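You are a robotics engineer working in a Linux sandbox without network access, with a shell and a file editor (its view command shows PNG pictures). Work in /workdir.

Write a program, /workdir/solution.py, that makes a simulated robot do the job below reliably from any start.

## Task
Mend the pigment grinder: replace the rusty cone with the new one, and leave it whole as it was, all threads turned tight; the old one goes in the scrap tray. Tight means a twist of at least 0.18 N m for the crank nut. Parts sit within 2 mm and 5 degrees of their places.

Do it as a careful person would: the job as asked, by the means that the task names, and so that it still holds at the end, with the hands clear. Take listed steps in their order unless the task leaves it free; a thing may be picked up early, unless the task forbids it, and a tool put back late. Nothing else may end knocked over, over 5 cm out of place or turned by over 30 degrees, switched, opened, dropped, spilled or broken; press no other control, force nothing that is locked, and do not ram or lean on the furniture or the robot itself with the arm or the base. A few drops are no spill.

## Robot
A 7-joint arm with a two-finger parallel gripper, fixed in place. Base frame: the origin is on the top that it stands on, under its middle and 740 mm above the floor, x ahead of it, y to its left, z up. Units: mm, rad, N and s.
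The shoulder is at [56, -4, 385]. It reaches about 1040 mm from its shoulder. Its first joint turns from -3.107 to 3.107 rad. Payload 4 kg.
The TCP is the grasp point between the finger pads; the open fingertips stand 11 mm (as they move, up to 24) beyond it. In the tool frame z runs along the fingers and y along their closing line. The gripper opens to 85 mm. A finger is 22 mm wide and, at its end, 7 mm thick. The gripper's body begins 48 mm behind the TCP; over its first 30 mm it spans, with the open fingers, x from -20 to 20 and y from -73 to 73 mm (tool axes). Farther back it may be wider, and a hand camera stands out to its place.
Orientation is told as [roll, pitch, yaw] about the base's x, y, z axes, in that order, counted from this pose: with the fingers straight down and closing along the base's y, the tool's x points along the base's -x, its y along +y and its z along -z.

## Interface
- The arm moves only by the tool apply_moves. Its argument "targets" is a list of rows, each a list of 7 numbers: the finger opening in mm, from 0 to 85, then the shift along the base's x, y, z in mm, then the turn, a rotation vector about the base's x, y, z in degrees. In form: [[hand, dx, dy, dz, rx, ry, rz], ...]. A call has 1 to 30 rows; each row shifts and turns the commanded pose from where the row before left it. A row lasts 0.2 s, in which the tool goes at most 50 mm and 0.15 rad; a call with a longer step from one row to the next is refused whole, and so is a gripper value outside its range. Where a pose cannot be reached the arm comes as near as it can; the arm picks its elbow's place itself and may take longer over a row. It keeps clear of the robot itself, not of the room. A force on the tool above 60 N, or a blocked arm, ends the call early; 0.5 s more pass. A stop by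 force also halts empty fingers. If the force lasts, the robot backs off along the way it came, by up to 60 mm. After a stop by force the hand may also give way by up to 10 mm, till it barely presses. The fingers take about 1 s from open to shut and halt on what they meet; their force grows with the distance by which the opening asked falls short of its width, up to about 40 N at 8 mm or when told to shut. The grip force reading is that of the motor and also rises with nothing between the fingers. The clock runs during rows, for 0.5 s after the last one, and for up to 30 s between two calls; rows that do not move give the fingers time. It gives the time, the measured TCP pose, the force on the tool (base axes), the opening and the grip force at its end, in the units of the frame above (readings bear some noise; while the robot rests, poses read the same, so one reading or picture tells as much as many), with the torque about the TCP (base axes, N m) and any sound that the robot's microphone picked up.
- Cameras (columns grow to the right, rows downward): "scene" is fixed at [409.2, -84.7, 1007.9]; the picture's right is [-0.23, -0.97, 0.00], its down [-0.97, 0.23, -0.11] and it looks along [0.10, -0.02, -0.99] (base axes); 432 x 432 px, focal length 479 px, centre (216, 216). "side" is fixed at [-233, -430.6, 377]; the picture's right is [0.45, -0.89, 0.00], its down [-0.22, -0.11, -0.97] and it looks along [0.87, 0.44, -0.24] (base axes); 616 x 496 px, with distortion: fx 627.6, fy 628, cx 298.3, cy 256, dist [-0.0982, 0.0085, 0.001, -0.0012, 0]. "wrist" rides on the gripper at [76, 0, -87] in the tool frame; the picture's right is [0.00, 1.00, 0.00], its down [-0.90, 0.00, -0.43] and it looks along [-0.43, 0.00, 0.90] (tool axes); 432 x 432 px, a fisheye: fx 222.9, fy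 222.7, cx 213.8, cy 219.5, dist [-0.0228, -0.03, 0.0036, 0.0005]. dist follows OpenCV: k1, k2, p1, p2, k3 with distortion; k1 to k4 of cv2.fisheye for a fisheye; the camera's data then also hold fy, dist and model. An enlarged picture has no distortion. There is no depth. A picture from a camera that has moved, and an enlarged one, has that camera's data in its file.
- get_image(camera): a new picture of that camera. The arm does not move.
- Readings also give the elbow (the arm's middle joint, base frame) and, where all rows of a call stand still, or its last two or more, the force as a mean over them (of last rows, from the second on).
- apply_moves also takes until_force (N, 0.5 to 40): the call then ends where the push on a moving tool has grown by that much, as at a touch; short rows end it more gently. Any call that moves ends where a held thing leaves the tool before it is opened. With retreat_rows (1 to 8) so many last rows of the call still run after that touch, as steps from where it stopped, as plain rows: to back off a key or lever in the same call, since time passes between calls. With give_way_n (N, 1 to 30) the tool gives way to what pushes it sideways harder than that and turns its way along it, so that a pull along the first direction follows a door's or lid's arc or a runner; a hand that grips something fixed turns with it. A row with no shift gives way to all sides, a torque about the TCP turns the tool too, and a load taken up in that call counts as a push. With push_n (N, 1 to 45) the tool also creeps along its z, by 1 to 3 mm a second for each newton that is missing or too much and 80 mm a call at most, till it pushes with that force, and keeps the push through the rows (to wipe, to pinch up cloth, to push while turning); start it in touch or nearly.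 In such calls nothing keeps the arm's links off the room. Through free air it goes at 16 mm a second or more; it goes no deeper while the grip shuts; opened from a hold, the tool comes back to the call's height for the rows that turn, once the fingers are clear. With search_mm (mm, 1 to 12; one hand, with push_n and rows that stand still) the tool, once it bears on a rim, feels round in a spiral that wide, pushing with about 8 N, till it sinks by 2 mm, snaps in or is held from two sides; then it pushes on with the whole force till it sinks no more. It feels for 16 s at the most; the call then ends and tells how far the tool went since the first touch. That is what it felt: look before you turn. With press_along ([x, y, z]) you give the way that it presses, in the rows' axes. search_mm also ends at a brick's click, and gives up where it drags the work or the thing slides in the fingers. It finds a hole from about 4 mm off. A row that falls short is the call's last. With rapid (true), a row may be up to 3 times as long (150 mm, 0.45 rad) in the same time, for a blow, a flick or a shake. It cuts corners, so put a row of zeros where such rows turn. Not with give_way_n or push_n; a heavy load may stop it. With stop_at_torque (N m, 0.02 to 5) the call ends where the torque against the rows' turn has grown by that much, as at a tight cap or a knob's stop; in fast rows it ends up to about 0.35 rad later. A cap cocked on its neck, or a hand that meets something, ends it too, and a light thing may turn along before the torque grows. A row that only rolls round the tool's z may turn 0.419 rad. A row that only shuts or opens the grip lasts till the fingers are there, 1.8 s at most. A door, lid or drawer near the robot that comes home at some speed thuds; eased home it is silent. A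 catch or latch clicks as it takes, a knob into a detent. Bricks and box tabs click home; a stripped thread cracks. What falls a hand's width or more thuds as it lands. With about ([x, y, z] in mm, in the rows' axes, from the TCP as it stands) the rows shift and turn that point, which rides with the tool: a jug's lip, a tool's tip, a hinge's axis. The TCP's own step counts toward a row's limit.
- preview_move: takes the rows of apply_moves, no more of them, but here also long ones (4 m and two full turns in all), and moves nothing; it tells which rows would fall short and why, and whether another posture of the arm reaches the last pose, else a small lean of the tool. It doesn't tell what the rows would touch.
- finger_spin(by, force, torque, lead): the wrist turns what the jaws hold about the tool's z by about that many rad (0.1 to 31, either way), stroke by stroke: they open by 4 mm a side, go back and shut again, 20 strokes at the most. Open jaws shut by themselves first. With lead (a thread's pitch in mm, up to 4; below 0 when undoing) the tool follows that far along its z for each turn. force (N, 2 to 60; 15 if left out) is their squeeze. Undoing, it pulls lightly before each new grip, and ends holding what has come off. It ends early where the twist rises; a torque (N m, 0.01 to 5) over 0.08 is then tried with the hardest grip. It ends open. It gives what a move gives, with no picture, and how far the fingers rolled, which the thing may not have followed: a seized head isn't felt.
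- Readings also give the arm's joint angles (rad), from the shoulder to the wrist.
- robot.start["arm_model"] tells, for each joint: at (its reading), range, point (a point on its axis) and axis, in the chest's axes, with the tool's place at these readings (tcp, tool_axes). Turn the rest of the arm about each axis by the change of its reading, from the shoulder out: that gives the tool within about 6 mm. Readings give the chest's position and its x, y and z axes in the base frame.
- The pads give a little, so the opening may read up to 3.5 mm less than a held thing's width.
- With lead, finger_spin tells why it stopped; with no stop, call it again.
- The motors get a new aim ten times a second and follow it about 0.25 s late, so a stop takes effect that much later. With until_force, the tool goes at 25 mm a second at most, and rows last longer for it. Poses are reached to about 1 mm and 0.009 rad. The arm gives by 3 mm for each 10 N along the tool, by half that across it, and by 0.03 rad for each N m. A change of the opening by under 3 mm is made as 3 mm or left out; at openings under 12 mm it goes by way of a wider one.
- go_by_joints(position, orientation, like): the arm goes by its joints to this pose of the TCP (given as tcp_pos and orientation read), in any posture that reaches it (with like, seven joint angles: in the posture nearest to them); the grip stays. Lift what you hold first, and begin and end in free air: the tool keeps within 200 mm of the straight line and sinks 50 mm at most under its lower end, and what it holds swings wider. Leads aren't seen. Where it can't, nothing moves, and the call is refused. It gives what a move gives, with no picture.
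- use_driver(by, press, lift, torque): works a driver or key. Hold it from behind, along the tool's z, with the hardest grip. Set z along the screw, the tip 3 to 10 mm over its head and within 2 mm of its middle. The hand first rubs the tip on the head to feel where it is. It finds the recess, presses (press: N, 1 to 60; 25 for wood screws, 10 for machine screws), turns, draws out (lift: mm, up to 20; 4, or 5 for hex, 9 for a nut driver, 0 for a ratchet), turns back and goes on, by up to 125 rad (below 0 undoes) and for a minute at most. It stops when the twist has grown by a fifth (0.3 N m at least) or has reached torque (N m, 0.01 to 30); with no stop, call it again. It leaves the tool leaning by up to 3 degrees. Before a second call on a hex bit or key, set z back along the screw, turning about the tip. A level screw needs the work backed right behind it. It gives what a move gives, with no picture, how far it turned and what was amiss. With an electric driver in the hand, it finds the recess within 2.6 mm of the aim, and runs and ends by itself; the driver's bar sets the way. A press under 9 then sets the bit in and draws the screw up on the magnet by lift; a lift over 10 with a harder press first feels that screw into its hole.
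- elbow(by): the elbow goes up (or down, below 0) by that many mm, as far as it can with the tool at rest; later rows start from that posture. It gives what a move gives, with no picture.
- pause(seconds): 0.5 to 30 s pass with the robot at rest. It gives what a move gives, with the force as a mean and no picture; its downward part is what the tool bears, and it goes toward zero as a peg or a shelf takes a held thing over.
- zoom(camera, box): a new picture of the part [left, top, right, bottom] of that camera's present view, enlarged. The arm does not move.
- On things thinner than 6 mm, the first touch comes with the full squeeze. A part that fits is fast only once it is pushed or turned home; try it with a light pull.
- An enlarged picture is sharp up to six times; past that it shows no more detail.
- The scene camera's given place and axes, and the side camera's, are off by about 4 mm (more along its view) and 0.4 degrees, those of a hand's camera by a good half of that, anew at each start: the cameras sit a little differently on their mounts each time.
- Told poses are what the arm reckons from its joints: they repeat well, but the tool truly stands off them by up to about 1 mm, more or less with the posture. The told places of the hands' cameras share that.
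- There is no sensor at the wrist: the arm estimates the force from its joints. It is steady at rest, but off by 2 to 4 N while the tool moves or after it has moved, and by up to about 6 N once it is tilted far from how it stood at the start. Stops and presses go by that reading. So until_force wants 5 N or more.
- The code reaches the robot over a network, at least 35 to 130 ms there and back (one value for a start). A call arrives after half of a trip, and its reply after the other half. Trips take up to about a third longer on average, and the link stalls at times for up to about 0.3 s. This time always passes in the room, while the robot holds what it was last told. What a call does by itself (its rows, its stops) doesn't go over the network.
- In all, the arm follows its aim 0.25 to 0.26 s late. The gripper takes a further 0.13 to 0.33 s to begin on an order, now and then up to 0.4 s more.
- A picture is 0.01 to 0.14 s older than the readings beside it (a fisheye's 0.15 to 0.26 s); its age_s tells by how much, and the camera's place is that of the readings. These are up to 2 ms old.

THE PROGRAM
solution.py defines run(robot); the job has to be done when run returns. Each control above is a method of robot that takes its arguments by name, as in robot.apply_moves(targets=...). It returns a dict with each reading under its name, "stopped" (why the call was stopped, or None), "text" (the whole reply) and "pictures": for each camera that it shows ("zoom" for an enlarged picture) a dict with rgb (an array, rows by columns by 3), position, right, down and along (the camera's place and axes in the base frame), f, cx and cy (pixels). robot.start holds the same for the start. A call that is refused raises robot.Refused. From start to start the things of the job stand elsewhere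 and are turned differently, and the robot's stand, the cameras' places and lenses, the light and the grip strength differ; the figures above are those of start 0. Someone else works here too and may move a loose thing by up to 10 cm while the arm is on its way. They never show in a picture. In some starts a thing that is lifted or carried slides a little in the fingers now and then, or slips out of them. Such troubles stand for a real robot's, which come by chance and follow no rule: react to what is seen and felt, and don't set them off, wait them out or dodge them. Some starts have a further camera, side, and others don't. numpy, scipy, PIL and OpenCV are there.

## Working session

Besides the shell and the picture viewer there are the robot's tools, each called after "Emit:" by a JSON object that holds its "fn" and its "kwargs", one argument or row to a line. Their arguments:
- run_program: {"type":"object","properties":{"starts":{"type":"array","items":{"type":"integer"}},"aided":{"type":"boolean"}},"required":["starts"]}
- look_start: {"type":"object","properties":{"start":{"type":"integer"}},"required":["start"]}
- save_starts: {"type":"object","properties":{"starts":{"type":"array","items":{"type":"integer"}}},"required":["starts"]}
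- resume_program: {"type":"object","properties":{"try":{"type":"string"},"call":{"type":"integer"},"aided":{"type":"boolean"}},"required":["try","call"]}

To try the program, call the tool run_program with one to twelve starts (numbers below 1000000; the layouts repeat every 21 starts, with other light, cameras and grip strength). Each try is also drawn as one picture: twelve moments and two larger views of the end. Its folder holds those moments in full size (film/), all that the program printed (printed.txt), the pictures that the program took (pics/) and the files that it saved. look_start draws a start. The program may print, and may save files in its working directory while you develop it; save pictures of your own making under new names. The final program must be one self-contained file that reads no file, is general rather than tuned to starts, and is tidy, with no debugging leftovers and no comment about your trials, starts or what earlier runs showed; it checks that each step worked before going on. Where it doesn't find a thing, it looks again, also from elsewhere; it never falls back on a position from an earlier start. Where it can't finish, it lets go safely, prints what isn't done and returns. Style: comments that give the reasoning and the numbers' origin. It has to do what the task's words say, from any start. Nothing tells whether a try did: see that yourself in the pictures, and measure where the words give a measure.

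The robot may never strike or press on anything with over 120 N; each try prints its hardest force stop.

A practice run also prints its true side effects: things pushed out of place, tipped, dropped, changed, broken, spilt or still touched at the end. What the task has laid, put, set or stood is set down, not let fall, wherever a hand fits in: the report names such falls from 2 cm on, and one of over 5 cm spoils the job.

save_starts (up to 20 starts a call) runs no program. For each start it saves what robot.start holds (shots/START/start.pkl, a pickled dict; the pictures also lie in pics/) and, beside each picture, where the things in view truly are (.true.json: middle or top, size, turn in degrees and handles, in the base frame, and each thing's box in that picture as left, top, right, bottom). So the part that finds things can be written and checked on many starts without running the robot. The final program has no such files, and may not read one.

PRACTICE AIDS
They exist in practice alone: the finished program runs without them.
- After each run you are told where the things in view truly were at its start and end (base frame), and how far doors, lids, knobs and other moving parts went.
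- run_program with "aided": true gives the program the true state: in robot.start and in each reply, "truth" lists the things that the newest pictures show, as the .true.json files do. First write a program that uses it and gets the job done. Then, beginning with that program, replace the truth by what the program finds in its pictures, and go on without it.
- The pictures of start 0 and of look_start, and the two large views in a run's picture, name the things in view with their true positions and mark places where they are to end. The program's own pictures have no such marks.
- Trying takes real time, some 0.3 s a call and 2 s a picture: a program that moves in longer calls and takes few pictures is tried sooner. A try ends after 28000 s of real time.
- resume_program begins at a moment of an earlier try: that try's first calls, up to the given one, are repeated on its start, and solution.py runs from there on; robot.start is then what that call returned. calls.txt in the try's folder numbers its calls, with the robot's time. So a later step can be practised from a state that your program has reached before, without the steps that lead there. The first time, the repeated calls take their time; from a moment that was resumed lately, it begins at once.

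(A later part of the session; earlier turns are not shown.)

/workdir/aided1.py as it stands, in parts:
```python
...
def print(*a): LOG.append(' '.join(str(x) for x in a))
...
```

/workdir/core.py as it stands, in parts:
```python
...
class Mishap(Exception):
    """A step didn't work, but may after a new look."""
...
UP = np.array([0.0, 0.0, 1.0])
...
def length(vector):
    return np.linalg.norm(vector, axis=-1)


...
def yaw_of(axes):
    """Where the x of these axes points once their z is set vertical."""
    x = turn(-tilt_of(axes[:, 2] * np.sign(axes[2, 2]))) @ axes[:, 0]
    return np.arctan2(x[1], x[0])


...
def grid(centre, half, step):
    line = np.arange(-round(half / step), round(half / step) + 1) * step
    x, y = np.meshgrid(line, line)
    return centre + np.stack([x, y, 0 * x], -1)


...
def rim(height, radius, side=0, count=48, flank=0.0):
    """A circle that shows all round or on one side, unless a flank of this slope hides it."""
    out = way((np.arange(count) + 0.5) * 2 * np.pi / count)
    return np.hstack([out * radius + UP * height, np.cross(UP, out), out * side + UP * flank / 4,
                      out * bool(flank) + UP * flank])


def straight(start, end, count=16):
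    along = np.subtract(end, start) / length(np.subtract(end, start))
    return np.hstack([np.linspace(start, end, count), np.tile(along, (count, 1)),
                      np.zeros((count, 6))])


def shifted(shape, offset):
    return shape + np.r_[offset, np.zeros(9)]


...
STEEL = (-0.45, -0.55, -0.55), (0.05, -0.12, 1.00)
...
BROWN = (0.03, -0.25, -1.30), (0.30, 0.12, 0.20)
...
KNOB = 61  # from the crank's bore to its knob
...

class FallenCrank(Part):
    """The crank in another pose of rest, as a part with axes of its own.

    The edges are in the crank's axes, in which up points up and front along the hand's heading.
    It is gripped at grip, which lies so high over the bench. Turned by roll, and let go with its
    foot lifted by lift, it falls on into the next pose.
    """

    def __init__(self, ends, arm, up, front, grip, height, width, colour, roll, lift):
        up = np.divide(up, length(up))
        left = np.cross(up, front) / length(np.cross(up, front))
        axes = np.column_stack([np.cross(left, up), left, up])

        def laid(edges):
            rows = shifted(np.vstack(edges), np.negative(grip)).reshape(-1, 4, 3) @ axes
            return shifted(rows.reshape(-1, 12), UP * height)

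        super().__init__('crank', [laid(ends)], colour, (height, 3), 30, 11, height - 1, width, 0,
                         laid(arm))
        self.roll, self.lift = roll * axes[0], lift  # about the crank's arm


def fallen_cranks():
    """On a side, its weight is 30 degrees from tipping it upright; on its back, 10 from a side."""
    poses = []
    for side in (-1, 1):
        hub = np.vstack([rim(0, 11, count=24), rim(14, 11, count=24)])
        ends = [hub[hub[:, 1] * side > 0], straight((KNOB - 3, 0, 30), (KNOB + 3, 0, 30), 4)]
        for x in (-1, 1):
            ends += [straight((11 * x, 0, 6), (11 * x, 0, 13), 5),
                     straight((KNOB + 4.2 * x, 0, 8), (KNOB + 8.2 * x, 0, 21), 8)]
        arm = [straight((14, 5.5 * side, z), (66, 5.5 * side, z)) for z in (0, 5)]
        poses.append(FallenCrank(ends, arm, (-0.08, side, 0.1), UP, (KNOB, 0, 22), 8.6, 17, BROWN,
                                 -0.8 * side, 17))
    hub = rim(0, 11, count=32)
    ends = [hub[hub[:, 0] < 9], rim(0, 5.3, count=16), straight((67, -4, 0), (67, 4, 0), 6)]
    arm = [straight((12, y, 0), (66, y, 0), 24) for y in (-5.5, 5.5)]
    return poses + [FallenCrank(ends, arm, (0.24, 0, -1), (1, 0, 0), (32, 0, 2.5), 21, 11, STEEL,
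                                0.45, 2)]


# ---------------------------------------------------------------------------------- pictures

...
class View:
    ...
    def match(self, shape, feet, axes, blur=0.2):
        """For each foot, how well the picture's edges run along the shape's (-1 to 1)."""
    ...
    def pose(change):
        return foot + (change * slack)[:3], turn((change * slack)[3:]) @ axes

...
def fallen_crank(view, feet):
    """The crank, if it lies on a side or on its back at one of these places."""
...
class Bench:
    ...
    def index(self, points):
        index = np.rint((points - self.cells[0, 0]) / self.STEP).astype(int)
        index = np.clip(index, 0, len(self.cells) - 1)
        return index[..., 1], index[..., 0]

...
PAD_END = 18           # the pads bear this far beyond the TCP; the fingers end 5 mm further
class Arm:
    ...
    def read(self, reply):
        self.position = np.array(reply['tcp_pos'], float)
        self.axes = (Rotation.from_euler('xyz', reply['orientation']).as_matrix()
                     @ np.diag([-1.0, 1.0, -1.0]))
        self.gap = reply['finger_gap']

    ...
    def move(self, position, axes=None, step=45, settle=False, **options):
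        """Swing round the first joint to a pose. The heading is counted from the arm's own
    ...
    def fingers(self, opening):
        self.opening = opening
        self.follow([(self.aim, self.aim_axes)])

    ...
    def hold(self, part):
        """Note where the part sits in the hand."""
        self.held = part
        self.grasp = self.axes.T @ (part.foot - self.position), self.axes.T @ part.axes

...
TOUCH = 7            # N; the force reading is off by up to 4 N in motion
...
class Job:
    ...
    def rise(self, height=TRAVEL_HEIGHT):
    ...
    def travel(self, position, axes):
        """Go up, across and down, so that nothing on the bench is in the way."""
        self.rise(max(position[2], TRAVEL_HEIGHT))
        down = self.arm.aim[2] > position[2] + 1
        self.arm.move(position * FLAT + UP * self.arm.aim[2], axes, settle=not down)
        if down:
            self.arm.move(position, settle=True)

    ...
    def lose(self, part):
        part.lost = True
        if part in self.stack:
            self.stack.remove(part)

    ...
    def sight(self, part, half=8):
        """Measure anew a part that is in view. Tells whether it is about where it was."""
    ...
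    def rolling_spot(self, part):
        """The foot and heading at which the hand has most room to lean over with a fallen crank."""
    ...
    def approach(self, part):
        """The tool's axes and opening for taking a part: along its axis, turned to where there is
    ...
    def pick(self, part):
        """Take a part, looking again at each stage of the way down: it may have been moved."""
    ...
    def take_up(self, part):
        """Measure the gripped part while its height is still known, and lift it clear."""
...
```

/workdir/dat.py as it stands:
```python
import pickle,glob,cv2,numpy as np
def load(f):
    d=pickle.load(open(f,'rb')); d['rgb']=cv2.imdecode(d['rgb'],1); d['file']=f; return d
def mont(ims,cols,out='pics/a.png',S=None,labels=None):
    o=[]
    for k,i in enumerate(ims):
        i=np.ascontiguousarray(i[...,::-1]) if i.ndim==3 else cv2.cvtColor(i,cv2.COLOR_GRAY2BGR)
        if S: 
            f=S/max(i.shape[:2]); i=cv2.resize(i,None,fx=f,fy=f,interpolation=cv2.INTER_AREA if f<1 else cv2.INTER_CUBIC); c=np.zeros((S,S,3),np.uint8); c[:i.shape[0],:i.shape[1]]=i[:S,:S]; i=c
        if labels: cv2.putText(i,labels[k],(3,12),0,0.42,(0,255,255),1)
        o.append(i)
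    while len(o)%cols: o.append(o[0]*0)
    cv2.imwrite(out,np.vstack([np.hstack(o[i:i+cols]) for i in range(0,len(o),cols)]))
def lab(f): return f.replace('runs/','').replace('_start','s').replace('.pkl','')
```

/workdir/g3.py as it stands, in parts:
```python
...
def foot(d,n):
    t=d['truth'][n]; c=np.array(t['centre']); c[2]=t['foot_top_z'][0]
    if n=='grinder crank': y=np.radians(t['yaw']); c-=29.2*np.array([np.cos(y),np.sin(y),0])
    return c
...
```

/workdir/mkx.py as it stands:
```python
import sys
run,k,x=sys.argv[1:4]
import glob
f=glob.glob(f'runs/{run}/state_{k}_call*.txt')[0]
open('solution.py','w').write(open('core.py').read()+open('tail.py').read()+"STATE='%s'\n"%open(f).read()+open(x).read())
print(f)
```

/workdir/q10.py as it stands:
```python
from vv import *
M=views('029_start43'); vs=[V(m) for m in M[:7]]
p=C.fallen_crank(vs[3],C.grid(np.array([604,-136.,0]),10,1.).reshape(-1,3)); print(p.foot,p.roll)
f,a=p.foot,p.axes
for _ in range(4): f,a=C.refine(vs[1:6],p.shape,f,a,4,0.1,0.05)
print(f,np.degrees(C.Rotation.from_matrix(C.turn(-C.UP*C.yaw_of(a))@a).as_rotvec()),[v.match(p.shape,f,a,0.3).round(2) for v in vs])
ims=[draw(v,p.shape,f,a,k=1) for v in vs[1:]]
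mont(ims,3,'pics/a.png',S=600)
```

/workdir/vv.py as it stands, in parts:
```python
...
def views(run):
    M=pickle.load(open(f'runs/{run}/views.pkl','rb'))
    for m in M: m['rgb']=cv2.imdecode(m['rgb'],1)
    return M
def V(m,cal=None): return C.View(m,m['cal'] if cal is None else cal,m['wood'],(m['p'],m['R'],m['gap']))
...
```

```bash
cd /workdir && sed -n 960,1452p core.py; cat vv.py; cat q9.py
```

```text
        """Measure anew a part that is in view. Tells whether it is about where it was."""
        view = self.arm.look(part.middle(), part.extent() + half / 2)
        foot, axes = best_place(view, part.round, part.foot, part.axes, half), part.axes
        if part.lever is None:
            foot, axes = refine([view], part.shape, foot, axes)
        else:
            axes = best_yaw(view, part.lever, foot, yaw_of(axes) + np.arange(-0.4, 0.4, 0.02))
            foot, axes = refine([view], part.shape, foot, axes, yaw=0.05)
        if view.match(part.shape, foot, axes, 0.3)[0] < GOOD_MATCH - 0.2:  # black on black is faint
            return False
        part.foot, part.axes = foot, axes
        return True

    def sight_held(self):
        """Measure how the part sits in the hand: it may have slid or turned on the way."""
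        arm, part = self.arm, self.arm.held
        part.foot, part.axes = arm.carried()
        view = arm.look(part.middle(), part.extent() + 4)
        yaw = 0.05 * (part.lever is not None)
        foot = best_place(view, part.shape, part.foot, part.axes, 8)
        foot, axes = refine([view], part.shape, foot, part.axes, 0, 0.02, yaw)
        moved = length(foot - part.foot) > 1.2
        if moved or view.match(part.shape, foot, axes, 0.3)[0] < GOOD_MATCH:
            feet = [best_place(view, part.round, part.foot - UP * drop, part.axes, 8)
                    for drop in range(-12, 13, 3)]
            foot = feet[view.match(part.round, feet, part.axes, 0.4).argmax()]
            # Between flat pads it can turn only about their closing line.
            tilts = np.arange(-0.6, 0.6, 0.02)[:, None] * arm.axes[:, 1]
            foot, axes = best_tilt([view], part, foot, part.axes, tilts)
            for _ in range(2):
                foot, axes = refine([view], part.shape, foot, axes, 5, 0.1, yaw)
        if view.match(part.shape, foot, axes, 0.3)[0] > GOOD_MATCH - 0.05:
            part.foot, part.axes = foot, axes
            arm.hold(part)

    # ----- room for the hand

    def gap_to_things(self, points, ignore):
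        """Level distance to the nearest thing known to stand on the bench."""
        discs = [(self.spindle, 72), (self.tray, 76)]
        if self.hopper in self.stack and ignore is not self.hopper:
            discs += [(spot, 45) for spot in self.kept_free]
        for part in self.parts:
            if part is not ignore and part not in self.stack and not part.lost:
                # The new cone has its board, 80 mm square, under or beside it.
                discs.append((part.foot, 70 if part is self.new else part.radius))
                if part.lever is not None:
                    discs += [(part.foot + part.axes[:, 0] * x, 12) for x in (KNOB / 2, KNOB)]
        return np.min([length((points - at) * FLAT) - radius for at, radius in discs], 0)

    def room(self, part, feet, heading, opening):
        """The least gap that the open hand keeps to anything, round this part at these places."""
        ahead, side = way(heading), way(heading + np.pi / 2)
        tall = [(self.spindle, 34)]
        if self.crank in self.stack:
            tall.append((self.spindle + self.crank.axes[:, 0] * KNOB, 12))
        # Discs that cover the gripper's body and the camera; only tall things reach up to them.
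        upper = [(feet + ahead * x + side * y, size)
                 for x, y, size in ((0, 0, 62), (0, 50, 28), (0, -50, 28), (75, 0, 45))]
        gaps = [length((disc - at) * FLAT) - size - radius
                for disc, size in upper for at, radius in tall]
        # The leaflet leans back from its foot, which leaves more room at their height.
        gaps += [self.bench.inset(disc) + 55 - size for disc, size in upper]
        for finger in feet + side * (opening / 2 + 4), feet - side * (opening / 2 + 4):
            gaps += [self.gap_to_things(finger, part) - 12, self.bench.clearance(finger) - 10]
        return np.min(gaps, 0)

    def places_for(self, part):
        """Feet on bare bench that the arm can bring this part to."""
        arm, bench = self.arm, self.bench
        feet = bench.cells[::2, ::2].reshape(-1, 3)
        feet = feet[(bench.clearance(feet) > part.radius) & (arm.radius(feet) > WRIST_REACH[0] + 15)
                    & (arm.radius(feet) < WRIST_REACH[1] - 15)]
        # The way there must not lead over the leaflet.
        between = self.spindle + np.linspace(0.3, 1, 8)[:, None, None] * (feet - self.spindle)
        feet = feet[bench.inset(between).min(0) > part.radius]
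        if not len(feet):
            raise Failure(f'there is no room on the bench for the {part.name}')
        return feet

    def free_spot(self, part):
        """The foot and heading at which to lay a part: roomy first, then near the grinder."""
        arm, bench, feet = self.arm, self.bench, self.places_for(part)
        heading = arm.azimuth(feet)
        gaps = [self.room(part, feet, heading, part.opening)]
        for along in (0,) if part.lever is None else (0, KNOB / 2, KNOB):
            at = feet + way(heading) * along
            gaps += [bench.clearance(at) - part.radius, self.gap_to_things(at, part) - part.radius]
        gaps = np.min(gaps + [length(feet - spot) - 40 for spot in self.bad_spots], 0)
        if gaps.max() < 3:
            raise Failure(f'there is no room on the bench for the {part.name}')
        best = (np.minimum(gaps, 30) - 0.03 * length(feet - self.spindle)).argmax()
        return feet[best], heading[best]

    def rolling_spot(self, part):
        """The foot and heading at which the hand has most room to lean over with a fallen crank."""
        arm, bench, feet = self.arm, self.bench, self.places_for(part)
        headings, room = np.arange(0, 2 * np.pi, 0.2), []
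        for heading in headings:
            held = tool_axes(heading) @ arm.grasp[1]
            axes = turn(held @ part.roll) @ tool_axes(heading)
            # The crank and the camera come near the bench; the rest of the hand stays higher.
            low = [*part.shape[::8, :3] @ held.T, axes @ (arm.camera[0] - UP * PAD_END)]
            low = feet + np.array(low)[:, None]
            high = feet - np.array([0, 100, 200, WRIST + PAD_END])[:, None, None] * axes[:, 2]
            gaps = [*bench.clearance(low) - 20, *self.gap_to_things(low, part) - 20,
                    *bench.inset(high) - 7, *length((high[:3] - self.spindle) * FLAT) - 96,
                    arm.radius(high[3]) - WRIST_REACH[0], WRIST_REACH[1] - arm.radius(high[3]),
                    100 * (1.9 - abs(wrap(heading - arm.azimuth(feet))))]  # the last joint's range
            room.append(np.min(gaps, 0))
        if np.max(room) < 0:
            raise Failure('there is no room on the bench to stand the crank up')
        heading, foot = np.unravel_index(np.argmax(room), np.shape(room))
        return feet[foot], headings[heading]

    def approach(self, part):
        """The tool's axes and opening for taking a part: along its axis, turned to where there is
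        room, and with the fingers less wide where there is little."""
        arm = self.arm
        azimuth = arm.azimuth(part.foot)
        tilt = arm.lean(part.foot, tilt_of(part.axes[:, 2]))
        if part.lever is not None:  # the fingers go on either side of the crank's arm
            swings = wrap(yaw_of(part.axes) - azimuth + np.array([0, np.pi]))
        elif part in self.stack or length(tilt - tilt_of(part.axes[:, 2])) > 0.03:
            swings = np.zeros(1)  # flat pads allow a lean only about their closing line
        else:
            swings = np.arange(-2.5, 2.6, 0.25)
        for opening in part.opening, part.width + 9:
            gaps = np.minimum(self.room(part, part.foot, azimuth + swings, opening), 15)
            if part in self.stack or gaps.max() > 0:
                break
        best = (gaps * (part not in self.stack) - 2 * abs(swings)).argmax()
        return tool_axes(azimuth + swings[best], tilt), opening

    # ----- handling

    def pick(self, part):
        """Take a part, looking again at each stage of the way down: it may have been moved."""
        arm = self.arm
        if arm.held is part:
            return
        if part.lost:
            self.find(part)
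        if part in self.stack:
            self.hover_over_grinder()
        axes, opening = self.approach(part)
        arm.opening = opening

        def grip_point():
            return part.foot + part.axes[:, 2] * part.pinch - axes[:, 2] * PAD_END

        clear = part.top - part.pinch + 5  # from here up the fingertips are over the part
        for stage, lift in enumerate((clear + 35, clear + 6, 0)):
            was = part.foot
            place = grip_point() - axes[:, 2] * lift
            if stage == 0:
                self.travel(place, axes)
                arrived = True
            else:
                arrived = arm.move(place, step=5, settle=True, until_force=12)
            seen = self.sight(part)
            if not seen or (stage and length(part.foot - was) > 3) or not arrived:
                if not seen:
                    self.lose(part)
                arm.move(arm.aim - axes[:, 2] * 30)
                raise Mishap(f"the {part.name} isn't where it was")
        arm.fingers(max(part.width - 12, 0))  # 8 mm short of the width gives the full squeeze
        if abs(arm.gap - part.width + 1) > 3:
            arm.fingers(opening)
            self.lose(part)
            raise Mishap(f"the fingers didn't close on the {part.name}")
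        self.take_up(part)

    def take_up(self, part):
        """Measure the gripped part while its height is still known, and lift it clear."""
        arm = self.arm
        self.sight(part, 3)
        arm.hold(part)
        if part in self.stack:
            self.stack.remove(part)
        self.rise()

    def hover_over_grinder(self):
        """Measure the spindle's place from close by, in the posture that will work on it."""
        arm = self.arm
        heading = arm.azimuth(self.spindle)
        height = TRAVEL_HEIGHT + (arm.held.top if arm.held else 0)
        self.travel(self.spindle - way(heading) * 40 + UP * height, tool_axes(heading))
        if not self.sight_grinder(arm.look(self.spindle + 105 * UP, 55)):
            self.follow_grinder()

    def follow_grinder(self):
        """Find the grinder anew. If it has been turned, the parts' directions turn with it."""
        self.find_grinder([self.spindle] + list(self.search_places(self.spindle)))
        view = self.look_down(self.spindle + 30 * UP, 100, 260)
        axes = self.sight_base(view, yaw_of(self.base_axes) + np.arange(-0.78, 0.78, 0.02))
        change = axes @ self.base_axes.T
        if abs(yaw_of(change)) > 0.05:  # less is the error of measuring
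            self.base_axes = axes
            for part in self.parts:
                part.home += yaw_of(change)
                part.axes = change @ part.axes if part in self.stack else part.axes
        raise Mishap("the grinder isn't where it was")

    def upright_axes(self, heading):
        """The tool's axes at about this heading with which the held part is upright."""
        axes = tool_axes(heading)
        return turn(-tilt_of(axes @ self.arm.grasp[1][:, 2])) @ axes

    def lower(self, foot):
        """Lower the held part till it bears, and tell how far above this place that is."""
        arm = self.arm
        for force in (TOUCH, TOUCH + 3):  # the first stop may be no more than a wrong reading
            touched = not arm.carry(foot - 7 * UP, step=2.5, until_force=force)
            above = arm.carried()[0][2] - foot[2]
            if above < 1.5:
                break
        if touched and above > 3:  # it may have slid down in the fingers
            self.sight_held()
        return arm.carried()[0][2] - foot[2] if touched else -np.inf

    def release(self):
        arm, part = self.arm, self.arm.held
        part.foot, part.axes = arm.carried()
        arm.held = None
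        arm.fingers(part.opening)
        arm.move(arm.aim - arm.aim_axes[:, 2] * 50, settle=True)

    def set_down(self, foot, axes):
        """Set the held part down on a level surface and check that it stands there."""
        arm, part = self.arm, self.arm.held
        self.rise()
        arm.carry(foot * FLAT + UP * CARRY_HEIGHT, axes)
        arm.carry(foot + 40 * UP, settle=True)
        self.sight_held()
        arm.carry(foot + 6 * UP, step=5, until_force=TOUCH)
        if abs(self.lower(foot)) > 4:
            self.bad_spots.append(foot)
            raise Mishap(f"the {part.name} didn't come to bear where it should")
        self.release()
        part.foot, part.axes = part.foot * FLAT + UP * foot[2], turn(UP * yaw_of(part.axes))
        part.lost = not self.sight(part)

    def roll_over(self, part):
        """Take the fallen crank to free bench, turn it past its balance and let it settle."""
        arm = self.arm
        self.pick(part)
        foot, heading = self.rolling_spot(part)
        self.crank.foot = foot
        level = self.upright_axes(heading)
        arm.carry(foot + UP * CARRY_HEIGHT, level)
        arm.carry(foot + 45 * UP)
        arm.carry(foot + 45 * UP, turn(level @ arm.grasp[1] @ part.roll) @ level)
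        arm.carry(foot + UP * part.lift, step=4, until_force=TOUCH)
        self.release()
        arm.move(arm.aim + 50 * UP, level)

    def park(self, part):
        if part is self.nut and part in self.stack:
            self.unscrew()
        self.pick(part)
        foot, heading = self.free_spot(part)
        if part.lever is not None:
            heading += wrap(2 * (yaw_of(self.arm.axes) - yaw_of(self.arm.carried()[1]))) / 2
        self.set_down(foot, self.upright_axes(heading))

    def scrap(self):
        arm = self.arm
        self.pick(self.rusty)
        view = self.look_down(self.tray - way(arm.azimuth(self.tray)) * 10, 170, 230)
        tray = blue_tray(view, self.tray, 160)
        if tray is None:
            self.find_tray()
        else:
            self.tray = tray
        floor = self.tray + 4 * UP
        self.set_down(floor, tool_axes(arm.azimuth(floor), arm.lean(floor)))
        if not self.rusty.lost:
            view = arm.look(self.rusty.middle(), 60)
            if within(view.colours(self.rusty.foot + rim(0, 27)[:, :3]), BLUE).mean() > 0.4:
                return
        raise Mishap("the rusty cone isn't in the tray")

    def bring_over_spindle(self, heading=None):
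        """Hold the part upright 5 mm over the spindle: at this heading, or as it used to point."""
        arm = self.arm

        def axes():
            home = arm.held.home + yaw_of(arm.axes) - yaw_of(arm.carried()[1])
            return self.upright_axes(home if heading is None else heading)

        self.rise()
        arm.carry(self.spindle + UP * CARRY_HEIGHT, axes(), settle=True)
        # The part hides the tip from here, but enough shows to tell that the grinder has stayed.
        view = arm.look(self.spindle + 40 * UP, 90)
        shape = np.vstack([BASE, self.stack_shape()])
        if length(best_place(view, shape, self.spindle, self.base_axes, 15) - self.spindle) > 3:
            self.follow_grinder()
        self.sight_held()
        arm.carry(self.spindle + UP * (SPINDLE_TOP + 10), axes(), step=8)
        arm.carry(self.spindle + UP * (SPINDLE_TOP + 5), settle=True)

    def line_up_hopper(self):
        """The recess forgives 1.5 mm and has no lead-in. In one picture, and at nearly one height,
        its rim and the hopper's edge can be lined up free of the camera's and the arm's errors."""
        arm = self.arm
        edge = rim(1, 28, NEAR, 96)
        mouth = np.vstack([rim(RECESS_TOP, radius, NEAR, 96) for radius in (29.5, 33.2)])
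        arm.carry(self.spindle + UP * (RECESS_TOP + 4), step=5, settle=True, until_force=10)
        for _ in range(5):  # the joints stick, so a move ends up to 1 mm off
            view = arm.look(self.spindle + UP * (RECESS_TOP + 10), 44)
            here = locate(view, edge, *arm.carried(), 1.6)
            miss = (locate(view, mouth, self.spindle, UPRIGHT, 1.6) - here) * FLAT
            if length(miss) < 0.7:
                break
            arm.move(arm.aim + miss * 0.8, settle=True)

    def push_past(self, height):
        """Lower the held part to this height; if it bears on a rim, feel round for the way in."""
        arm = self.arm
        arm.move(arm.aim + UP * (height - arm.carried()[0][2]), step=2, until_force=TOUCH)
        if arm.carried()[0][2] > height + 1.5:
            still = [(arm.aim, arm.aim_axes)] * 3
            arm.follow(still, push_n=10, search_mm=4, press_along=[0, 0, -1])
        if arm.carried()[0][2] > height + 2:
            self.sight_held()  # the search may have gone in with the part slid down in the fingers
        if arm.carried()[0][2] > height + 2:
            raise Mishap(f"the {arm.held.name} won't go on")

    def fit(self, part):
        arm = self.arm
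        if part.lost:
            self.find(part)
        self.hover_over_grinder()
        self.pick(part)
        # Only the crank's direction shows, and the new cone never had one.
        self.bring_over_spindle(None if part is self.crank else arm.azimuth(self.spindle))
        if part is self.hopper:  # it clears the spindle and the cone
            self.line_up_hopper()
            self.push_past(part.seat + 2)
        else:
            self.push_past(SPINDLE_TOP - 7)
        foot = arm.carried()[0] * FLAT + UP * part.seat
        if arm.carried()[0][2] > part.seat + 8:
            arm.carry(foot + 6 * UP, step=5, until_force=12)
        if abs(self.lower(foot)) > 3:
            raise Mishap(f"the {part.name} doesn't reach its seat")
        self.release()
        self.stack.append(part)
        part.level = part.seat
        part.foot, part.axes = self.spindle + UP * part.seat, turn(UP * yaw_of(part.axes))
        if not self.sight(part) or length((part.foot - self.spindle) * FLAT) > 2.5:
            self.lose(part)
            raise Mishap(f"the {part.name} doesn't sit in its place")
        turned = abs(wrap(yaw_of(part.axes) - part.home))
        if part is self.crank and turned > 0.045:  # half of the 5 degrees allowed
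            raise Mishap('the crank points another way than it did')

    # ----- the thread

    def turn_nut(self, sense):
        """One stroke, with the wrist wound up for it first: 1 undoes and -1 screws down."""
        arm, nut = self.arm, self.nut
        arm.fingers(nut.width + 8)
        heading = arm.azimuth(self.spindle)
        wound = wrap(yaw_of(arm.aim_axes) - heading)
        arm.move(self.spindle + UP * (nut.level + nut.pinch + PAD_END), tool_axes(heading + wound))
        if abs(sense * STROKE / 2 + wound) > 0.01:
            arm.roll(-sense * STROKE / 2 - wound, self.spindle)
        arm.fingers(nut.width - 12)
        if abs(arm.gap - nut.width + 1) > 3:
            arm.fingers(nut.opening)
            raise Mishap("the fingers didn't close on the nut")
        arm.roll(sense * STROKE, self.spindle, sense * RISE)
        nut.level = np.clip(nut.level + sense * RISE, nut.seat, NUT_FREE)

    def nut_is_loose(self):
        """Pull by 3 mm. A thread that holds bends the arm by that much with under 10 N."""
        arm = self.arm
        start, before = arm.aim, arm.position[2]
        arm.move(start + 3 * UP)
        loose = arm.position[2] - before > 1.6
        if not loose:
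            arm.move(start)
        return loose

    def reach_for_nut(self, sense):
        arm, nut = self.arm, self.nut
        arm.opening = nut.opening
        heading = arm.azimuth(self.spindle) - sense * STROKE / 2
        self.travel(self.spindle + UP * 180, tool_axes(heading))
        was = self.spindle
        if not self.sight_grinder(arm.look(self.spindle + 120 * UP, 50)):
            self.follow_grinder()
        if length(self.spindle - was) < 1.5:  # the place from five sides beats that from one
            self.spindle = was
        arm.move(self.spindle + UP * (nut.level + nut.pinch + PAD_END), step=5, until_force=12)

    def unscrew(self):
        arm, nut = self.arm, self.nut
        self.reach_for_nut(1)
        for _ in range(16):  # the thread is 8 mm long, which takes ten
            self.turn_nut(1)
            if nut.level > NUT_FREE - 2 and self.nut_is_loose():
                nut.foot = arm.position - UP * (nut.pinch + PAD_END)
                return self.take_up(nut)
        arm.fingers(nut.opening)
        raise Failure("the nut won't come off")

    def start_thread(self):
        arm, nut = self.arm, self.nut
        self.hover_over_grinder()
        self.pick(nut)
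        self.bring_over_spindle(arm.azimuth(self.spindle) + STROKE / 2)
        arm.move(arm.aim - 13 * UP, step=1.5, until_force=6)
        if arm.carried()[0][2] > NUT_FREE + 2.5:  # it may have slid down in the fingers
            self.sight_held()
        # A push alone may make the thread catch, so a nut is given up only if it is loose.
        if abs(arm.carried()[0][2] - NUT_FREE) > 3 and self.nut_is_loose():
            raise Mishap("the nut doesn't sit on the spindle's tip")
        arm.move(arm.aim * FLAT + UP * (arm.position[2] - 1.5))  # 5 N
        arm.roll(-STROKE, arm.carried()[0], -RISE)
        arm.move(arm.position + UP)
        if self.nut_is_loose():
            raise Mishap("the nut's thread didn't catch")
        arm.held, nut.level = None, NUT_FREE - RISE / 2
        self.stack.append(nut)

    def screw_on(self):
        arm, nut = self.arm, self.nut
        if nut.lost:
            self.find(nut)
        if nut in self.stack and nut.level < NUT_FREE:
            self.reach_for_nut(-1)
        else:
            self.start_thread()
        while nut.level > nut.seat + RISE:
            self.turn_nut(-1)
        # One stop may be a wrong reading, so it has to come twice more on the spot. Weak
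        # fingers slip before the full torque, and get a smaller margin.
        stops = 0
        for torque in [TIGHT] * 6 + [0.8 * TIGHT] * 6:
            turned, stopped = arm.tighten(2 * np.pi, PITCH, torque)
            stops = stopped * (stops + 1 if turned < 0.4 else 1)
            if stops == 3:
                break
        else:
            raise Failure("the nut doesn't get tight")
        nut.level = nut.seat
        arm.fingers(nut.opening)
        self.rise()
        self.inspect()

    def inspect(self):
        """A nut that is tight but stands high has caught askew, and has to come off again."""
        nut = self.nut
        nut.foot, nut.axes = self.spindle + UP * nut.seat, UPRIGHT
        if not self.measure(nut, GOOD_MATCH - 0.15):
            raise Mishap("the nut can't be made out")
        if nut.foot[2] > nut.seat + 3:
            nut.level = min(nut.foot[2], NUT_FREE)
            self.unscrew()
            raise Mishap("the nut got tight before it was down")

    def clear_away(self):
        """Leave nothing in the hand, and the hand well clear of the work."""
        part = self.arm.held
        try:
            if part is not None:
                foot, heading = self.free_spot(part)
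                self.set_down(foot, self.upright_axes(heading))
        except (Mishap, Failure):
            if self.arm.held:
                self.lower(self.arm.carried()[0] * FLAT)
                self.release()
        if self.arm.opening < 30:
            self.arm.fingers(50)
        self.rise(280)


def run(robot):
    job = Job(robot)
    steps = job.steps()
    try:
        while steps:
            job.attempt(steps[0][1])
            steps.pop(0)
    except (Failure, robot.Refused) as reason:
        print(f'Stopped: {reason}. Not done: {"; ".join(name for name, _ in steps)}.')
    try:
        job.attempt(job.clear_away)
    except (Failure, robot.Refused) as reason:
        print(f"The hand couldn't be taken clear: {reason}.")
import pickle,cv2,numpy as np,importlib
import core as C
from dat import mont
def views(run):
    M=pickle.load(open(f'runs/{run}/views.pkl','rb'))
    for m in M: m['rgb']=cv2.imdecode(m['rgb'],1)
    return M
def V(m,cal=None): return C.View(m,m['cal'] if cal is None else cal,m['wood'],(m['p'],m['R'],m['gap']))
def draw(v,shape,foot,axes,col=(0,255,0),im=None,k=2):
    if im is None: im=cv2.resize(v.rgb.astype(np.uint8),None,fx=k,fy=k,interpolation=cv2.INTER_CUBIC)
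    _,px,_=v.outline(shape,foot,axes)
    for p in px:
        cv2.circle(im,tuple(int(x) for x in np.round((p+0.5)*k-0.5)),1,col,-1)
    return im
from vv import *
import time,json,glob
P=C.make_parts(); cr=P[4]
for p in C.fallen_cranks(): 
    p.foot=np.zeros(3); print(p.roll.round(2),p.middle().round(1),p.shape[:,:3].min(0).round(1),p.shape[:,:3].max(0).round(1),'k after roll',(C.turn(p.roll)@[1,0,0]).round(2))
ims=[];labs=[]
def test(name,v,pt,half,step):
    t=time.process_time(); p=C.fallen_crank(v,C.grid(pt*C.FLAT,half,step).reshape(-1,3)); dt=time.process_time()-t
    if p is None: print(name,'none'); return
    print(name,'%.2f'%v.match(p.shape,p.foot,p.axes,0.3)[0],p.roll.round(1),p.foot.round(1),round(np.degrees(C.yaw_of(p.axes))),'%.1fs'%dt)
    ims.append(draw(v,p.shape,p.foot,p.axes,k=1)); labs.append(name); return p
for run,ks in (('017_start3',(24,25)),('017_start6',(24,25)),('022_start43',(23,24)),('017_start0',(24,25)),('017_start13',(24,25)),('017_start19',(36,37))):
    M=views(run)
    p=test(f'{run} wide',V(M[ks[0]]),M[ks[0]]['point'],135,2.5)
    if p: test(f'{run} close',V(M[ks[1]]),p.foot,10,1.)
mont(ims,6,'pics/q9.png',S=300,labels=labs)
```

```bash
cd /workdir && sed -i 's/(-0.08, side, 0.1), UP, (KNOB, 0, 22), 8.6, 17/(-0.08, side, 0.13), UP, (KNOB, 0, 22), 8.9, 17/' core.py && python q10.py && tail -40 runs/029_start43/log.txt | cut -c1-220
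```

```text
[ 605.06354495 -135.78677139    0.        ] [ 0.00819854 -0.79745222 -0.06326718]
[ 6.04134152e+02 -1.36518364e+02  1.44677613e-01] [-5.02661812e-02 -5.59650822e-01  1.15737142e-15] [array([0.56]), array([0.62]), array([0.74]), array([0.68]), array([0.59]), array([0.55]), array([0.39])]
  282    .c30 9 until_f=12 (603.70 -137.20 25.50) F (-1.00 -0.50 1.40) tz 0.30 gap 41.70 
  282    sight crank True v11 0.37 [607.2 -140.5 0.0] R(0.0,0.0,y38.2) err[50.5 -43.6 4.0] ttilt 84 tyaw -46.0
  283    !! Mishap the crank isn't where it was
  283 > find crank
  288  > seek_fallen_crank v12 [605.1 -136.0 0.0]
  308   > roll_over crank
  314    sight crank True v14 0.50 [604.6 -135.6 0.0] R(0.0,0.0,y43.3) err[48.0 -38.7 4.0] ttilt 84 tyaw -46.0
  317    .c42 8 until_f=12 (604.50 -135.20 58.90) F (0.80 -0.50 1.40) tz 0.30 gap 41.70 
  317    sight crank True v15 0.36 [603.3 -136.7 0.0] R(0.0,0.0,y38.2) err[46.7 -39.8 4.0] ttilt 84 tyaw -46.0
  320    .c44 9 until_f=12 (603.50 -136.50 25.30) F (-0.30 -0.30 1.80) tz 0.23 gap 41.70 
  320    sight crank True v16 0.40 [606.7 -139.8 0.0] R(0.0,0.0,y42.7) err[50.1 -42.9 4.0] ttilt 84 tyaw -46.0
  320    !! Mishap the crank isn't where it was
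  320 > find crank
  326  > seek_fallen_crank v17 [604.8 -136.0 0.0]
  347   > roll_over crank
  353    sight crank True v19 0.49 [604.4 -135.4 0.0] R(0.0,0.0,y43.3) err[47.7 -38.5 4.0] ttilt 84 tyaw -46.0
  356    .c56 8 until_f=12 (603.60 -136.30 58.50) F (-1.00 -0.30 2.00) tz 0.31 gap 41.70 
  356    sight crank True v20 0.46 [604.1 -137.0 0.0] R(0.0,0.0,y38.9) err[47.4 -40.0 4.0] ttilt 84 tyaw -46.0
  358    .c58 9 until_f=12 (604.20 -137.90 25.40) F (-0.90 -0.40 1.30) tz 0.19 gap 41.70 
  358    sight crank False v21 0.36 [604.1 -137.0 0.0] R(0.0,0.0,y38.9) err[47.4 -40.0 4.0] ttilt 84 tyaw -46.0
  360    !! Mishap the crank isn't where it was
  360 > find crank
  364  > seek_fallen_crank v22 [605.3 -136.3 0.0]
  385   > roll_over crank
  391    sight crank True v24 0.48 [604.6 -135.9 0.0] R(0.0,0.0,y43.3) err[47.9 -39.0 4.0] ttilt 84 tyaw -46.0
  393    .c70 8 until_f=12 (604.00 -135.70 57.60) F (-0.50 -0.60 1.10) tz 0.31 gap 41.70 
  393    sight crank True v25 0.46 [603.3 -138.0 0.0] R(0.0,0.0,y37.7) err[46.6 -41.0 4.0] ttilt 84 tyaw -46.0
  396    .c72 9 until_f=12 (602.80 -138.60 24.90) F (-1.50 0.10 0.70) tz 0.25 gap 41.70 
  396    sight crank False v26 0.33 [603.3 -138.0 0.0] R(0.0,0.0,y37.7) err[46.6 -41.0 4.0] ttilt 84 tyaw -46.0
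  397    !! Mishap the crank isn't where it was
  397 > find crank
  402  > seek_fallen_crank v27 [605.2 -135.9 0.0]
  424   > roll_over crank
  430    sight crank True v29 0.49 [604.8 -135.7 0.0] R(0.0,0.0,y43.4) err[48.1 -38.8 4.0] ttilt 84 tyaw -46.0
  432    .c84 8 until_f=12 (603.90 -135.70 57.90) F (-1.10 -0.50 1.30) tz 0.33 gap 41.70 
  432    sight crank True v30 0.41 [604.5 -136.4 0.0] R(0.0,0.0,y39.3) err[47.8 -39.5 4.0] ttilt 84 tyaw -46.0
  435    .c86 9 until_f=12 (604.10 -136.20 24.90) F (-1.20 0.50 1.00) tz 0.29 gap 41.70 
  435    sight crank False v31 0.34 [604.5 -136.4 0.0] R(0.0,0.0,y39.3) err[47.8 -39.5 4.0] ttilt 84 tyaw -46.0
  436    !! Mishap the crank isn't where it was
  436 END cpu 130.00 tray [663.6 -55.2 0.0] crank angle 31.40 {'pigment grinder': ([460.0, -146.0, 65.0], 31.0, 0), 'grinder crank': ([577.0, -118.0, 11.0], -46.0, 84)}
```

View /workdir/pics/a.png

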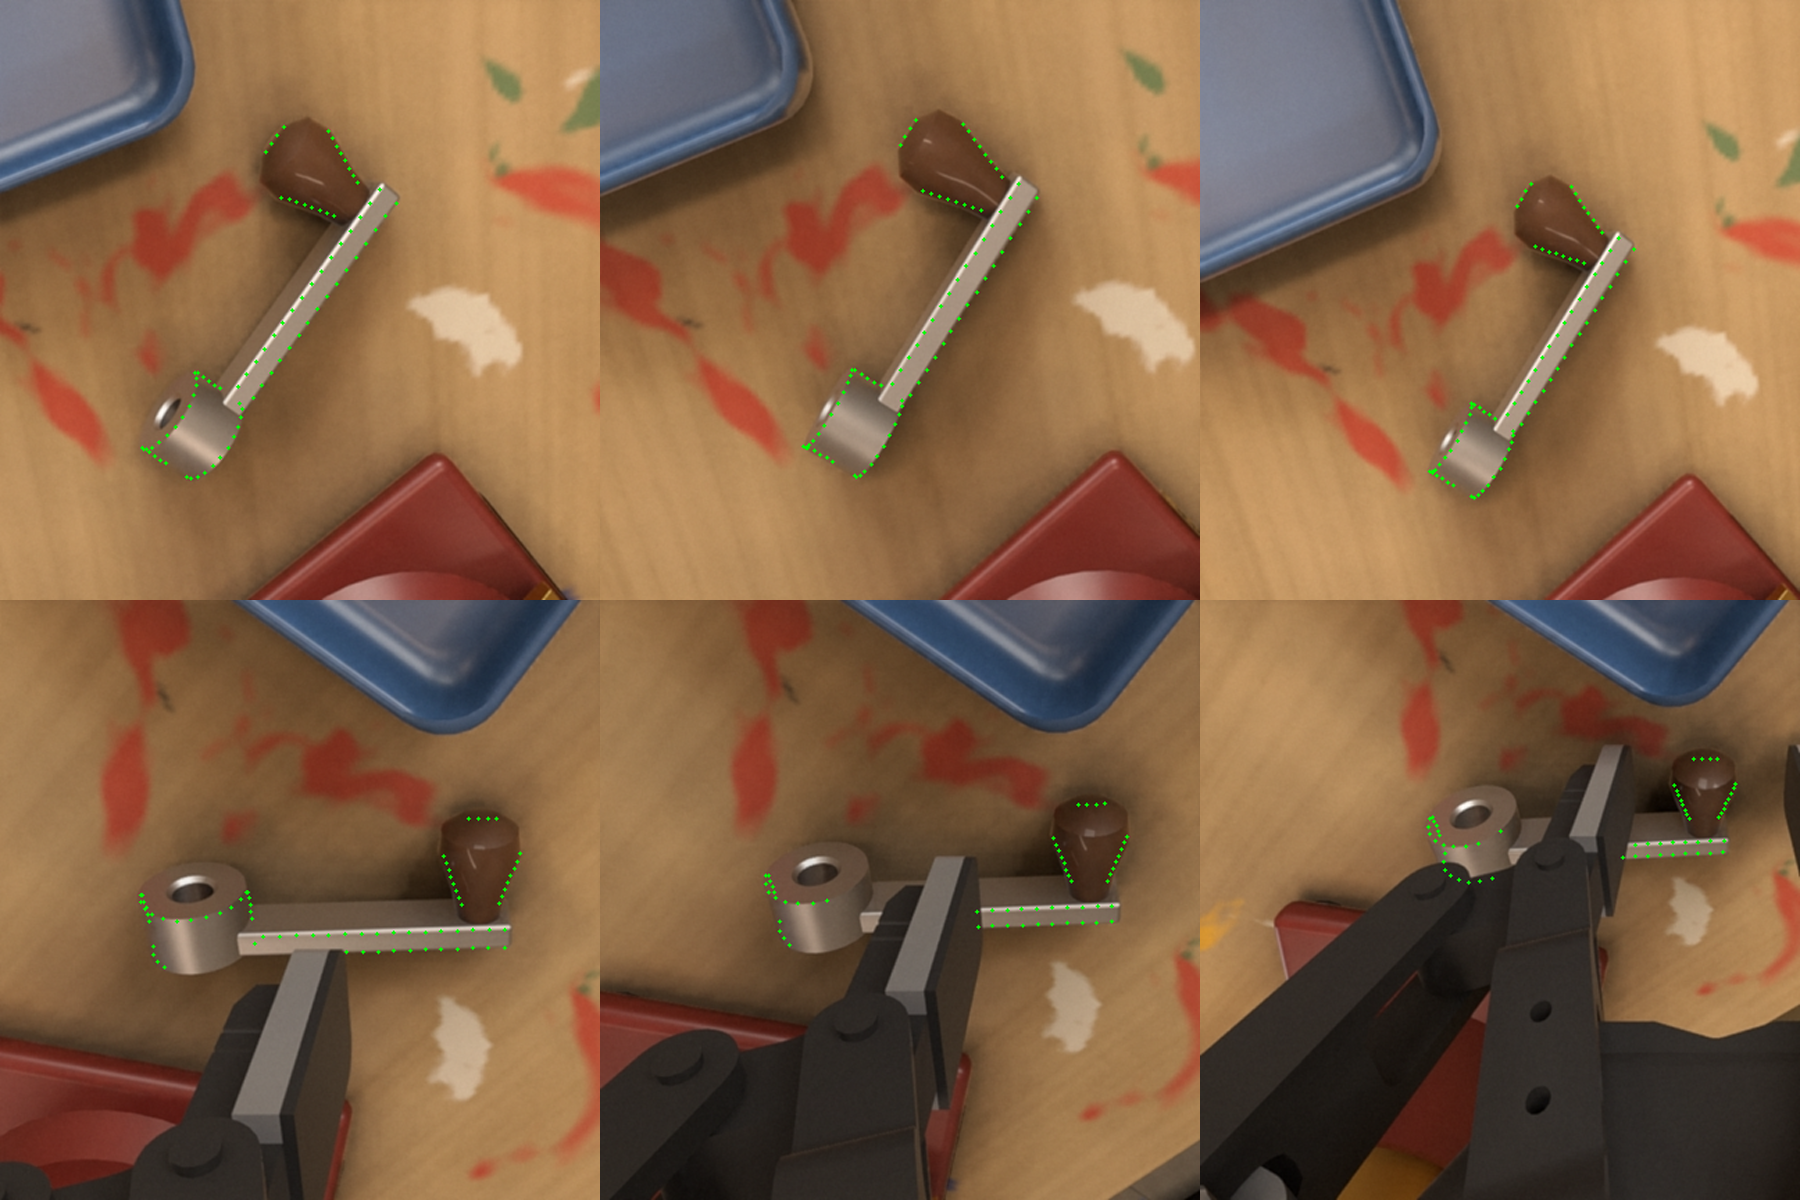

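```bash
cd /workdir && python - <<'EOF'
s=open('core.py').read()
old=s[s.index("class FallenCrank(Part):"):s.index("# ---------------------------------------------------------------------------------- pictures")]
new='''class FallenCrank(Part):
    """The crank in another pose of rest, as a part with axes of its own.

    The edges are in the crank's axes, in which up points up and front along the hand's heading.
    It is gripped at grip, which lies so high over the bench. Turned by roll, and let go with its
    foot lifted by lift, it falls on into the next pose.
    """

    def __init__(self, edges, up, front, grip, height, width, colour, roll, lift):
        up = np.divide(up, length(up))
        left = np.cross(up, front) / length(np.cross(up, front))
        axes = np.column_stack([np.cross(left, up), left, up])
        rows = shifted(np.vstack(edges), np.negative(grip)).reshape(-1, 4, 3) @ axes
        shape = shifted(rows.reshape(-1, 12), UP * height)
        super().__init__('crank', [shape], colour, (height, 3), 30, 11, height - 1, width, 0)
        self.lever = shape  # every edge tells its direction
        self.roll, self.lift = roll * axes[0], lift  # about the crank's arm


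def fallen_cranks():
    """On a side, its weight is 30 degrees from tipping it upright; on its back, 10 from a side."""
    poses = []
    for side in (-1, 1):
        hub = np.vstack([rim(0, 11, count=24), rim(14, 11, count=24)])
        edges = [hub[hub[:, 1] * side > 0], straight((KNOB - 3, 0, 30), (KNOB + 3, 0, 30), 4)]
        for x in (-1, 1):
            edges += [straight((11 * x, 0, 6), (11 * x, 0, 13), 5),
                      straight((KNOB + 4.2 * x, 0, 8), (KNOB + 8.2 * x, 0, 21), 8)]
        edges += [straight((14, 5.5 * side, z), (66, 5.5 * side, z)) for z in (0, 5)]
        poses.append(FallenCrank(edges, (-0.08, side, 0.135), UP, (KNOB, 0, 22), 8.9, 17, BROWN,
                                 -0.8 * side, 17))
    hub = rim(0, 11, count=32)
    edges = [hub[hub[:, 0] < 9], rim(0, 5.3, count=16), straight((67, -4, 0), (67, 4, 0), 6)]
    edges += [straight((12, y, 0), (66, y, 0), 24) for y in (-5.5, 5.5)]
    return poses + [FallenCrank(edges, (0.24, 0, -1), (1, 0, 0), (32, 0, 2.5), 21, 11, STEEL,
                                0.45, 2)]


'''
open('core.py','w').write(s.replace(old,new))
EOF
cat > q11.py <<'EOF'
from vv import *
import sys
M=views('029_start43')
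class A: pass
j=C.Job.__new__(C.Job); j.arm=A()
for k0 in (3,8,13,18,23,28):
    p=C.fallen_crank(V(M[k0]),C.grid(np.array([604,-136.,0]),10,1.).reshape(-1,3)); out=[(p.foot[:2].round(1),round(np.degrees(C.yaw_of(p.axes)),1))]
    for k in (1,2,3):
        v=V(M[k0+k]); j.arm.look=lambda *a:v
        r=j.sight(p); out.append((r,p.foot[:2].round(1),round(np.degrees(C.yaw_of(p.axes)),1),v.match(p.shape,p.foot,p.axes,0.3).round(2)))
    print(out)
EOF
python q11.py; python q9.py
```

```text
[(array([ 605.1, -135.8]), np.float64(44.3)), (True, array([ 604.7, -135.2]), np.float64(44.1), array([0.56])), (True, array([ 603.9, -137. ]), np.float64(42.7), array([0.59])), (True, array([ 606.5, -139.9]), np.float64(42.8), array([0.38]))]
[(array([ 605.1, -136. ]), np.float64(44.2)), (True, array([ 604.5, -135.5]), np.float64(44.0), array([0.55])), (True, array([ 603.6, -136.7]), np.float64(42.6), array([0.59])), (True, array([ 606.8, -139.8]), np.float64(43.2), array([0.37]))]
[(array([ 604.9, -136. ]), np.float64(44.3)), (True, array([ 604.6, -135.5]), np.float64(44.0), array([0.56])), (True, array([ 603.4, -135.5]), np.float64(54.8), array([0.33])), (True, array([ 603.2, -134.6]), np.float64(43.7), array([0.36]))]
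[(array([ 605.3, -136.3]), np.float64(44.1)), (True, array([ 604.3, -135.3]), np.float64(44.0), array([0.55])), (True, array([ 604.1, -136.9]), np.float64(42.7), array([0.55])), (False, array([ 604.1, -136.9]), np.float64(42.7), array([0.39]))]
[(array([ 605.5, -135.8]), np.float64(44.4)), (True, array([ 604.3, -135.5]), np.float64(44.0), array([0.51])), (True, array([ 603.4, -136.4]), np.float64(53.5), array([0.33])), (False, array([ 603.4, -136.4]), np.float64(53.5), array([0.31]))]
[(array([ 605.3, -136. ]), np.float64(44.3)), (True, array([ 604.8, -135.8]), np.float64(43.2), array([0.5])), (True, array([ 604.1, -136.6]), np.float64(42.7), array([0.61])), (True, array([ 606. , -139.7]), np.float64(37.0), array([0.39]))]
[ 0.01 -0.8  -0.06] [-8.  31.8 15. ] [-23.9  -8.2   6.7] [ 8.  71.8 23.5] k after roll [ 0.7  -0.06  0.71]
[-0.01 -0.8   0.06] [ -8.  -31.8  15. ] [-23.9 -71.8   6.7] [ 8.   8.2 23.5] k after roll [0.7  0.06 0.71]
[0.44 0.   0.11] [-4.4  0.  15. ] [-42.3 -10.9  13.4] [33.5 10.9 31.6] k after roll [0.99 0.1  0.02]
017_start3 wide 0.71 [ 0.  -0.8 -0.1] [560.6 -62.3   0. ] 154 17.0s
017_start3 close 0.71 [ 0.  -0.8 -0.1] [559.7 -61.9   0. ] 154 2.0s
017_start6 wide 0.65 [ 0.  -0.8 -0.1] [419.  156.6   0. ] 10 11.6s
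017_start6 close 0.73 [ 0.  -0.8 -0.1] [418.5 156.9   0. ] 10 2.3s
022_start43 wide 0.63 [ 0.  -0.8 -0.1] [ 600.8 -160.     0. ] 60 12.6s
022_start43 close 0.71 [ 0.  -0.8 -0.1] [ 598.1 -159.9    0. ] 59 1.7s
017_start0 wide 0.97 [0.4 0.  0.1] [552.  -11.7   0. ] 175 15.7s
017_start0 close 0.95 [0.4 0.  0.1] [551.2 -12.1   0. ] 175 1.6s
017_start13 wide 0.97 [0.4 0.  0.1] [289.6 629.5   0. ] -108 17.4s
017_start13 close 0.89 [0.4 0.  0.1] [288.9 630.    0. ] -108 1.9s
017_start19 wide 0.96 [0.4 0.  0.1] [143.  481.4   0. ] -55 26.4s
017_start19 close 0.79 [0.4 0.  0.1] [142.3 481.2   0. ] -56 2.0s
```

```bash
cd /workdir && python - <<'EOF'
s=open('core.py').read()
s=s.replace("(height, 3), 30, 11, height - 1, width, 0)","(height, 3), 30, 11, height - 2, width, 0)")
old=s[s.index("        arm.fingers(max(part.width - 12, 0))"):s.index("    def take_up(self, part):")]
new='''        self.grip(part)
        self.take_up(part)

    def grip(self, part):
        arm, opening = self.arm, self.arm.opening
        arm.fingers(max(part.width - 12, 0))  # 8 mm short of the width gives the full squeeze
        if abs(arm.gap - part.width + 1) > 3:
            arm.fingers(opening)
            self.lose(part)
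            raise Mishap(f"the fingers didn't close on the {part.name}")

'''
s=s.replace(old,new)
s=s.replace('''        arm = self.arm
        self.pick(part)
        foot, heading = self.rolling_spot(part)
''','''        arm = self.arm
        axes, arm.opening = self.approach(part)
        place = part.foot + UP * part.pinch - axes[:, 2] * PAD_END
        self.travel(place - axes[:, 2] * 40, axes)
        arm.move(place, step=5, until_force=TOUCH)
        self.grip(part)
        arm.hold(part)
        self.rise()
        foot, heading = self.rolling_spot(part)
''')
open('core.py','w').write(s)
EOF
python mkx.py 022_start43 2 x_drop.py && python -c "import solution"
```

```text
runs/022_start43/state_2_call106.txt
```

Emit:
{"fn": "resume_program", "kwargs": {
  "try": "022_start43",
  "call": 121,
  "aided": true
}}

```text
start 43: the program ran to its end; ended at 827 s after 118 calls; force stops 0; side effects: none; picture: runs/030_start43/film.png
truly, at the start (base frame, mm): pigment grinder middle [459.0, -146.0, 65.0], turned 31.0 degrees; new cone middle [226.0, -43.0, 25.0], turned 154.0 degrees; grinder hopper middle [459.0, -146.0, 68.0], turned 31.0 degrees; hopper cover middle [459.0, -146.0, 95.0], turned 31.0 degrees; grinder crank middle [484.0, -131.0, 121.0], turned 31.0 degrees; crank nut middle [459.0, -146.0, 128.0], turned 31.0 degrees; scrap top [666.0, -54.0, 4.0], turned 8.0 degrees; letter r block middle [150.0, -182.0, 12.0], turned -14.0 degrees
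truly, at the end (base frame, mm): pigment grinder middle [460.0, -146.0, 65.0], turned 31.0 degrees; new cone middle [226.0, -43.0, 25.0], turned 154.0 degrees; grinder hopper middle [460.0, -146.0, 68.0], turned 31.0 degrees; hopper cover middle [459.0, -146.0, 95.0], turned 31.0 degrees; grinder crank middle [642.0, 135.0, 18.0], turned -24.0 degrees; crank nut middle [339.0, -38.0, 9.0], turned 58.0 degrees; scrap top [666.0, -54.0, 4.0], turned 8.0 degrees; letter r block middle [150.0, -182.0, 12.0], turned -14.0 degrees
truly, parts that move: white flat box right lid wing turns from 90 (shut) to 0 (open) degrees: 0 at the start, 0 to 0 on the way, 0 at the end; white flat box right back ear turns from 90 (shut) to 0 (open) degrees: 0 at the start, 0 to 0 on the way, 0 at the end; white flat box right side turns from 90 (shut) to 0 (open) degrees: 0 at the start, 0 to 0 on the way, 0 at the end; watercolour tin lid turns from 0 (shut) to 112 (open) degrees: 112 at the start, 112 to 112 on the way, 112 at the end
picked; drop t4/d317 FAIL the crank is nowhere to be seen standing t4/d335
mishaps: [' MOVED grinder crank (614.00 -185.00 164.00) -19.00 -> (580.', ' MOVED grinder crank (714.00 61.00 162.00) -64.00 -> (640.00', ' MOVED grinder crank (640.00 115.00 18.00) 2.00 -> (641.00 1', ' MOVED grinder leaflet (423.00 132.00 133.00) 0.00 -> (424.0', ' MOVED grinder leaflet (424.00 136.00 133.00) 1.00 -> (423.0', ' MOVED grinder crank (640.00 122.00 18.00) -7.00 -> (642.00 ']
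```

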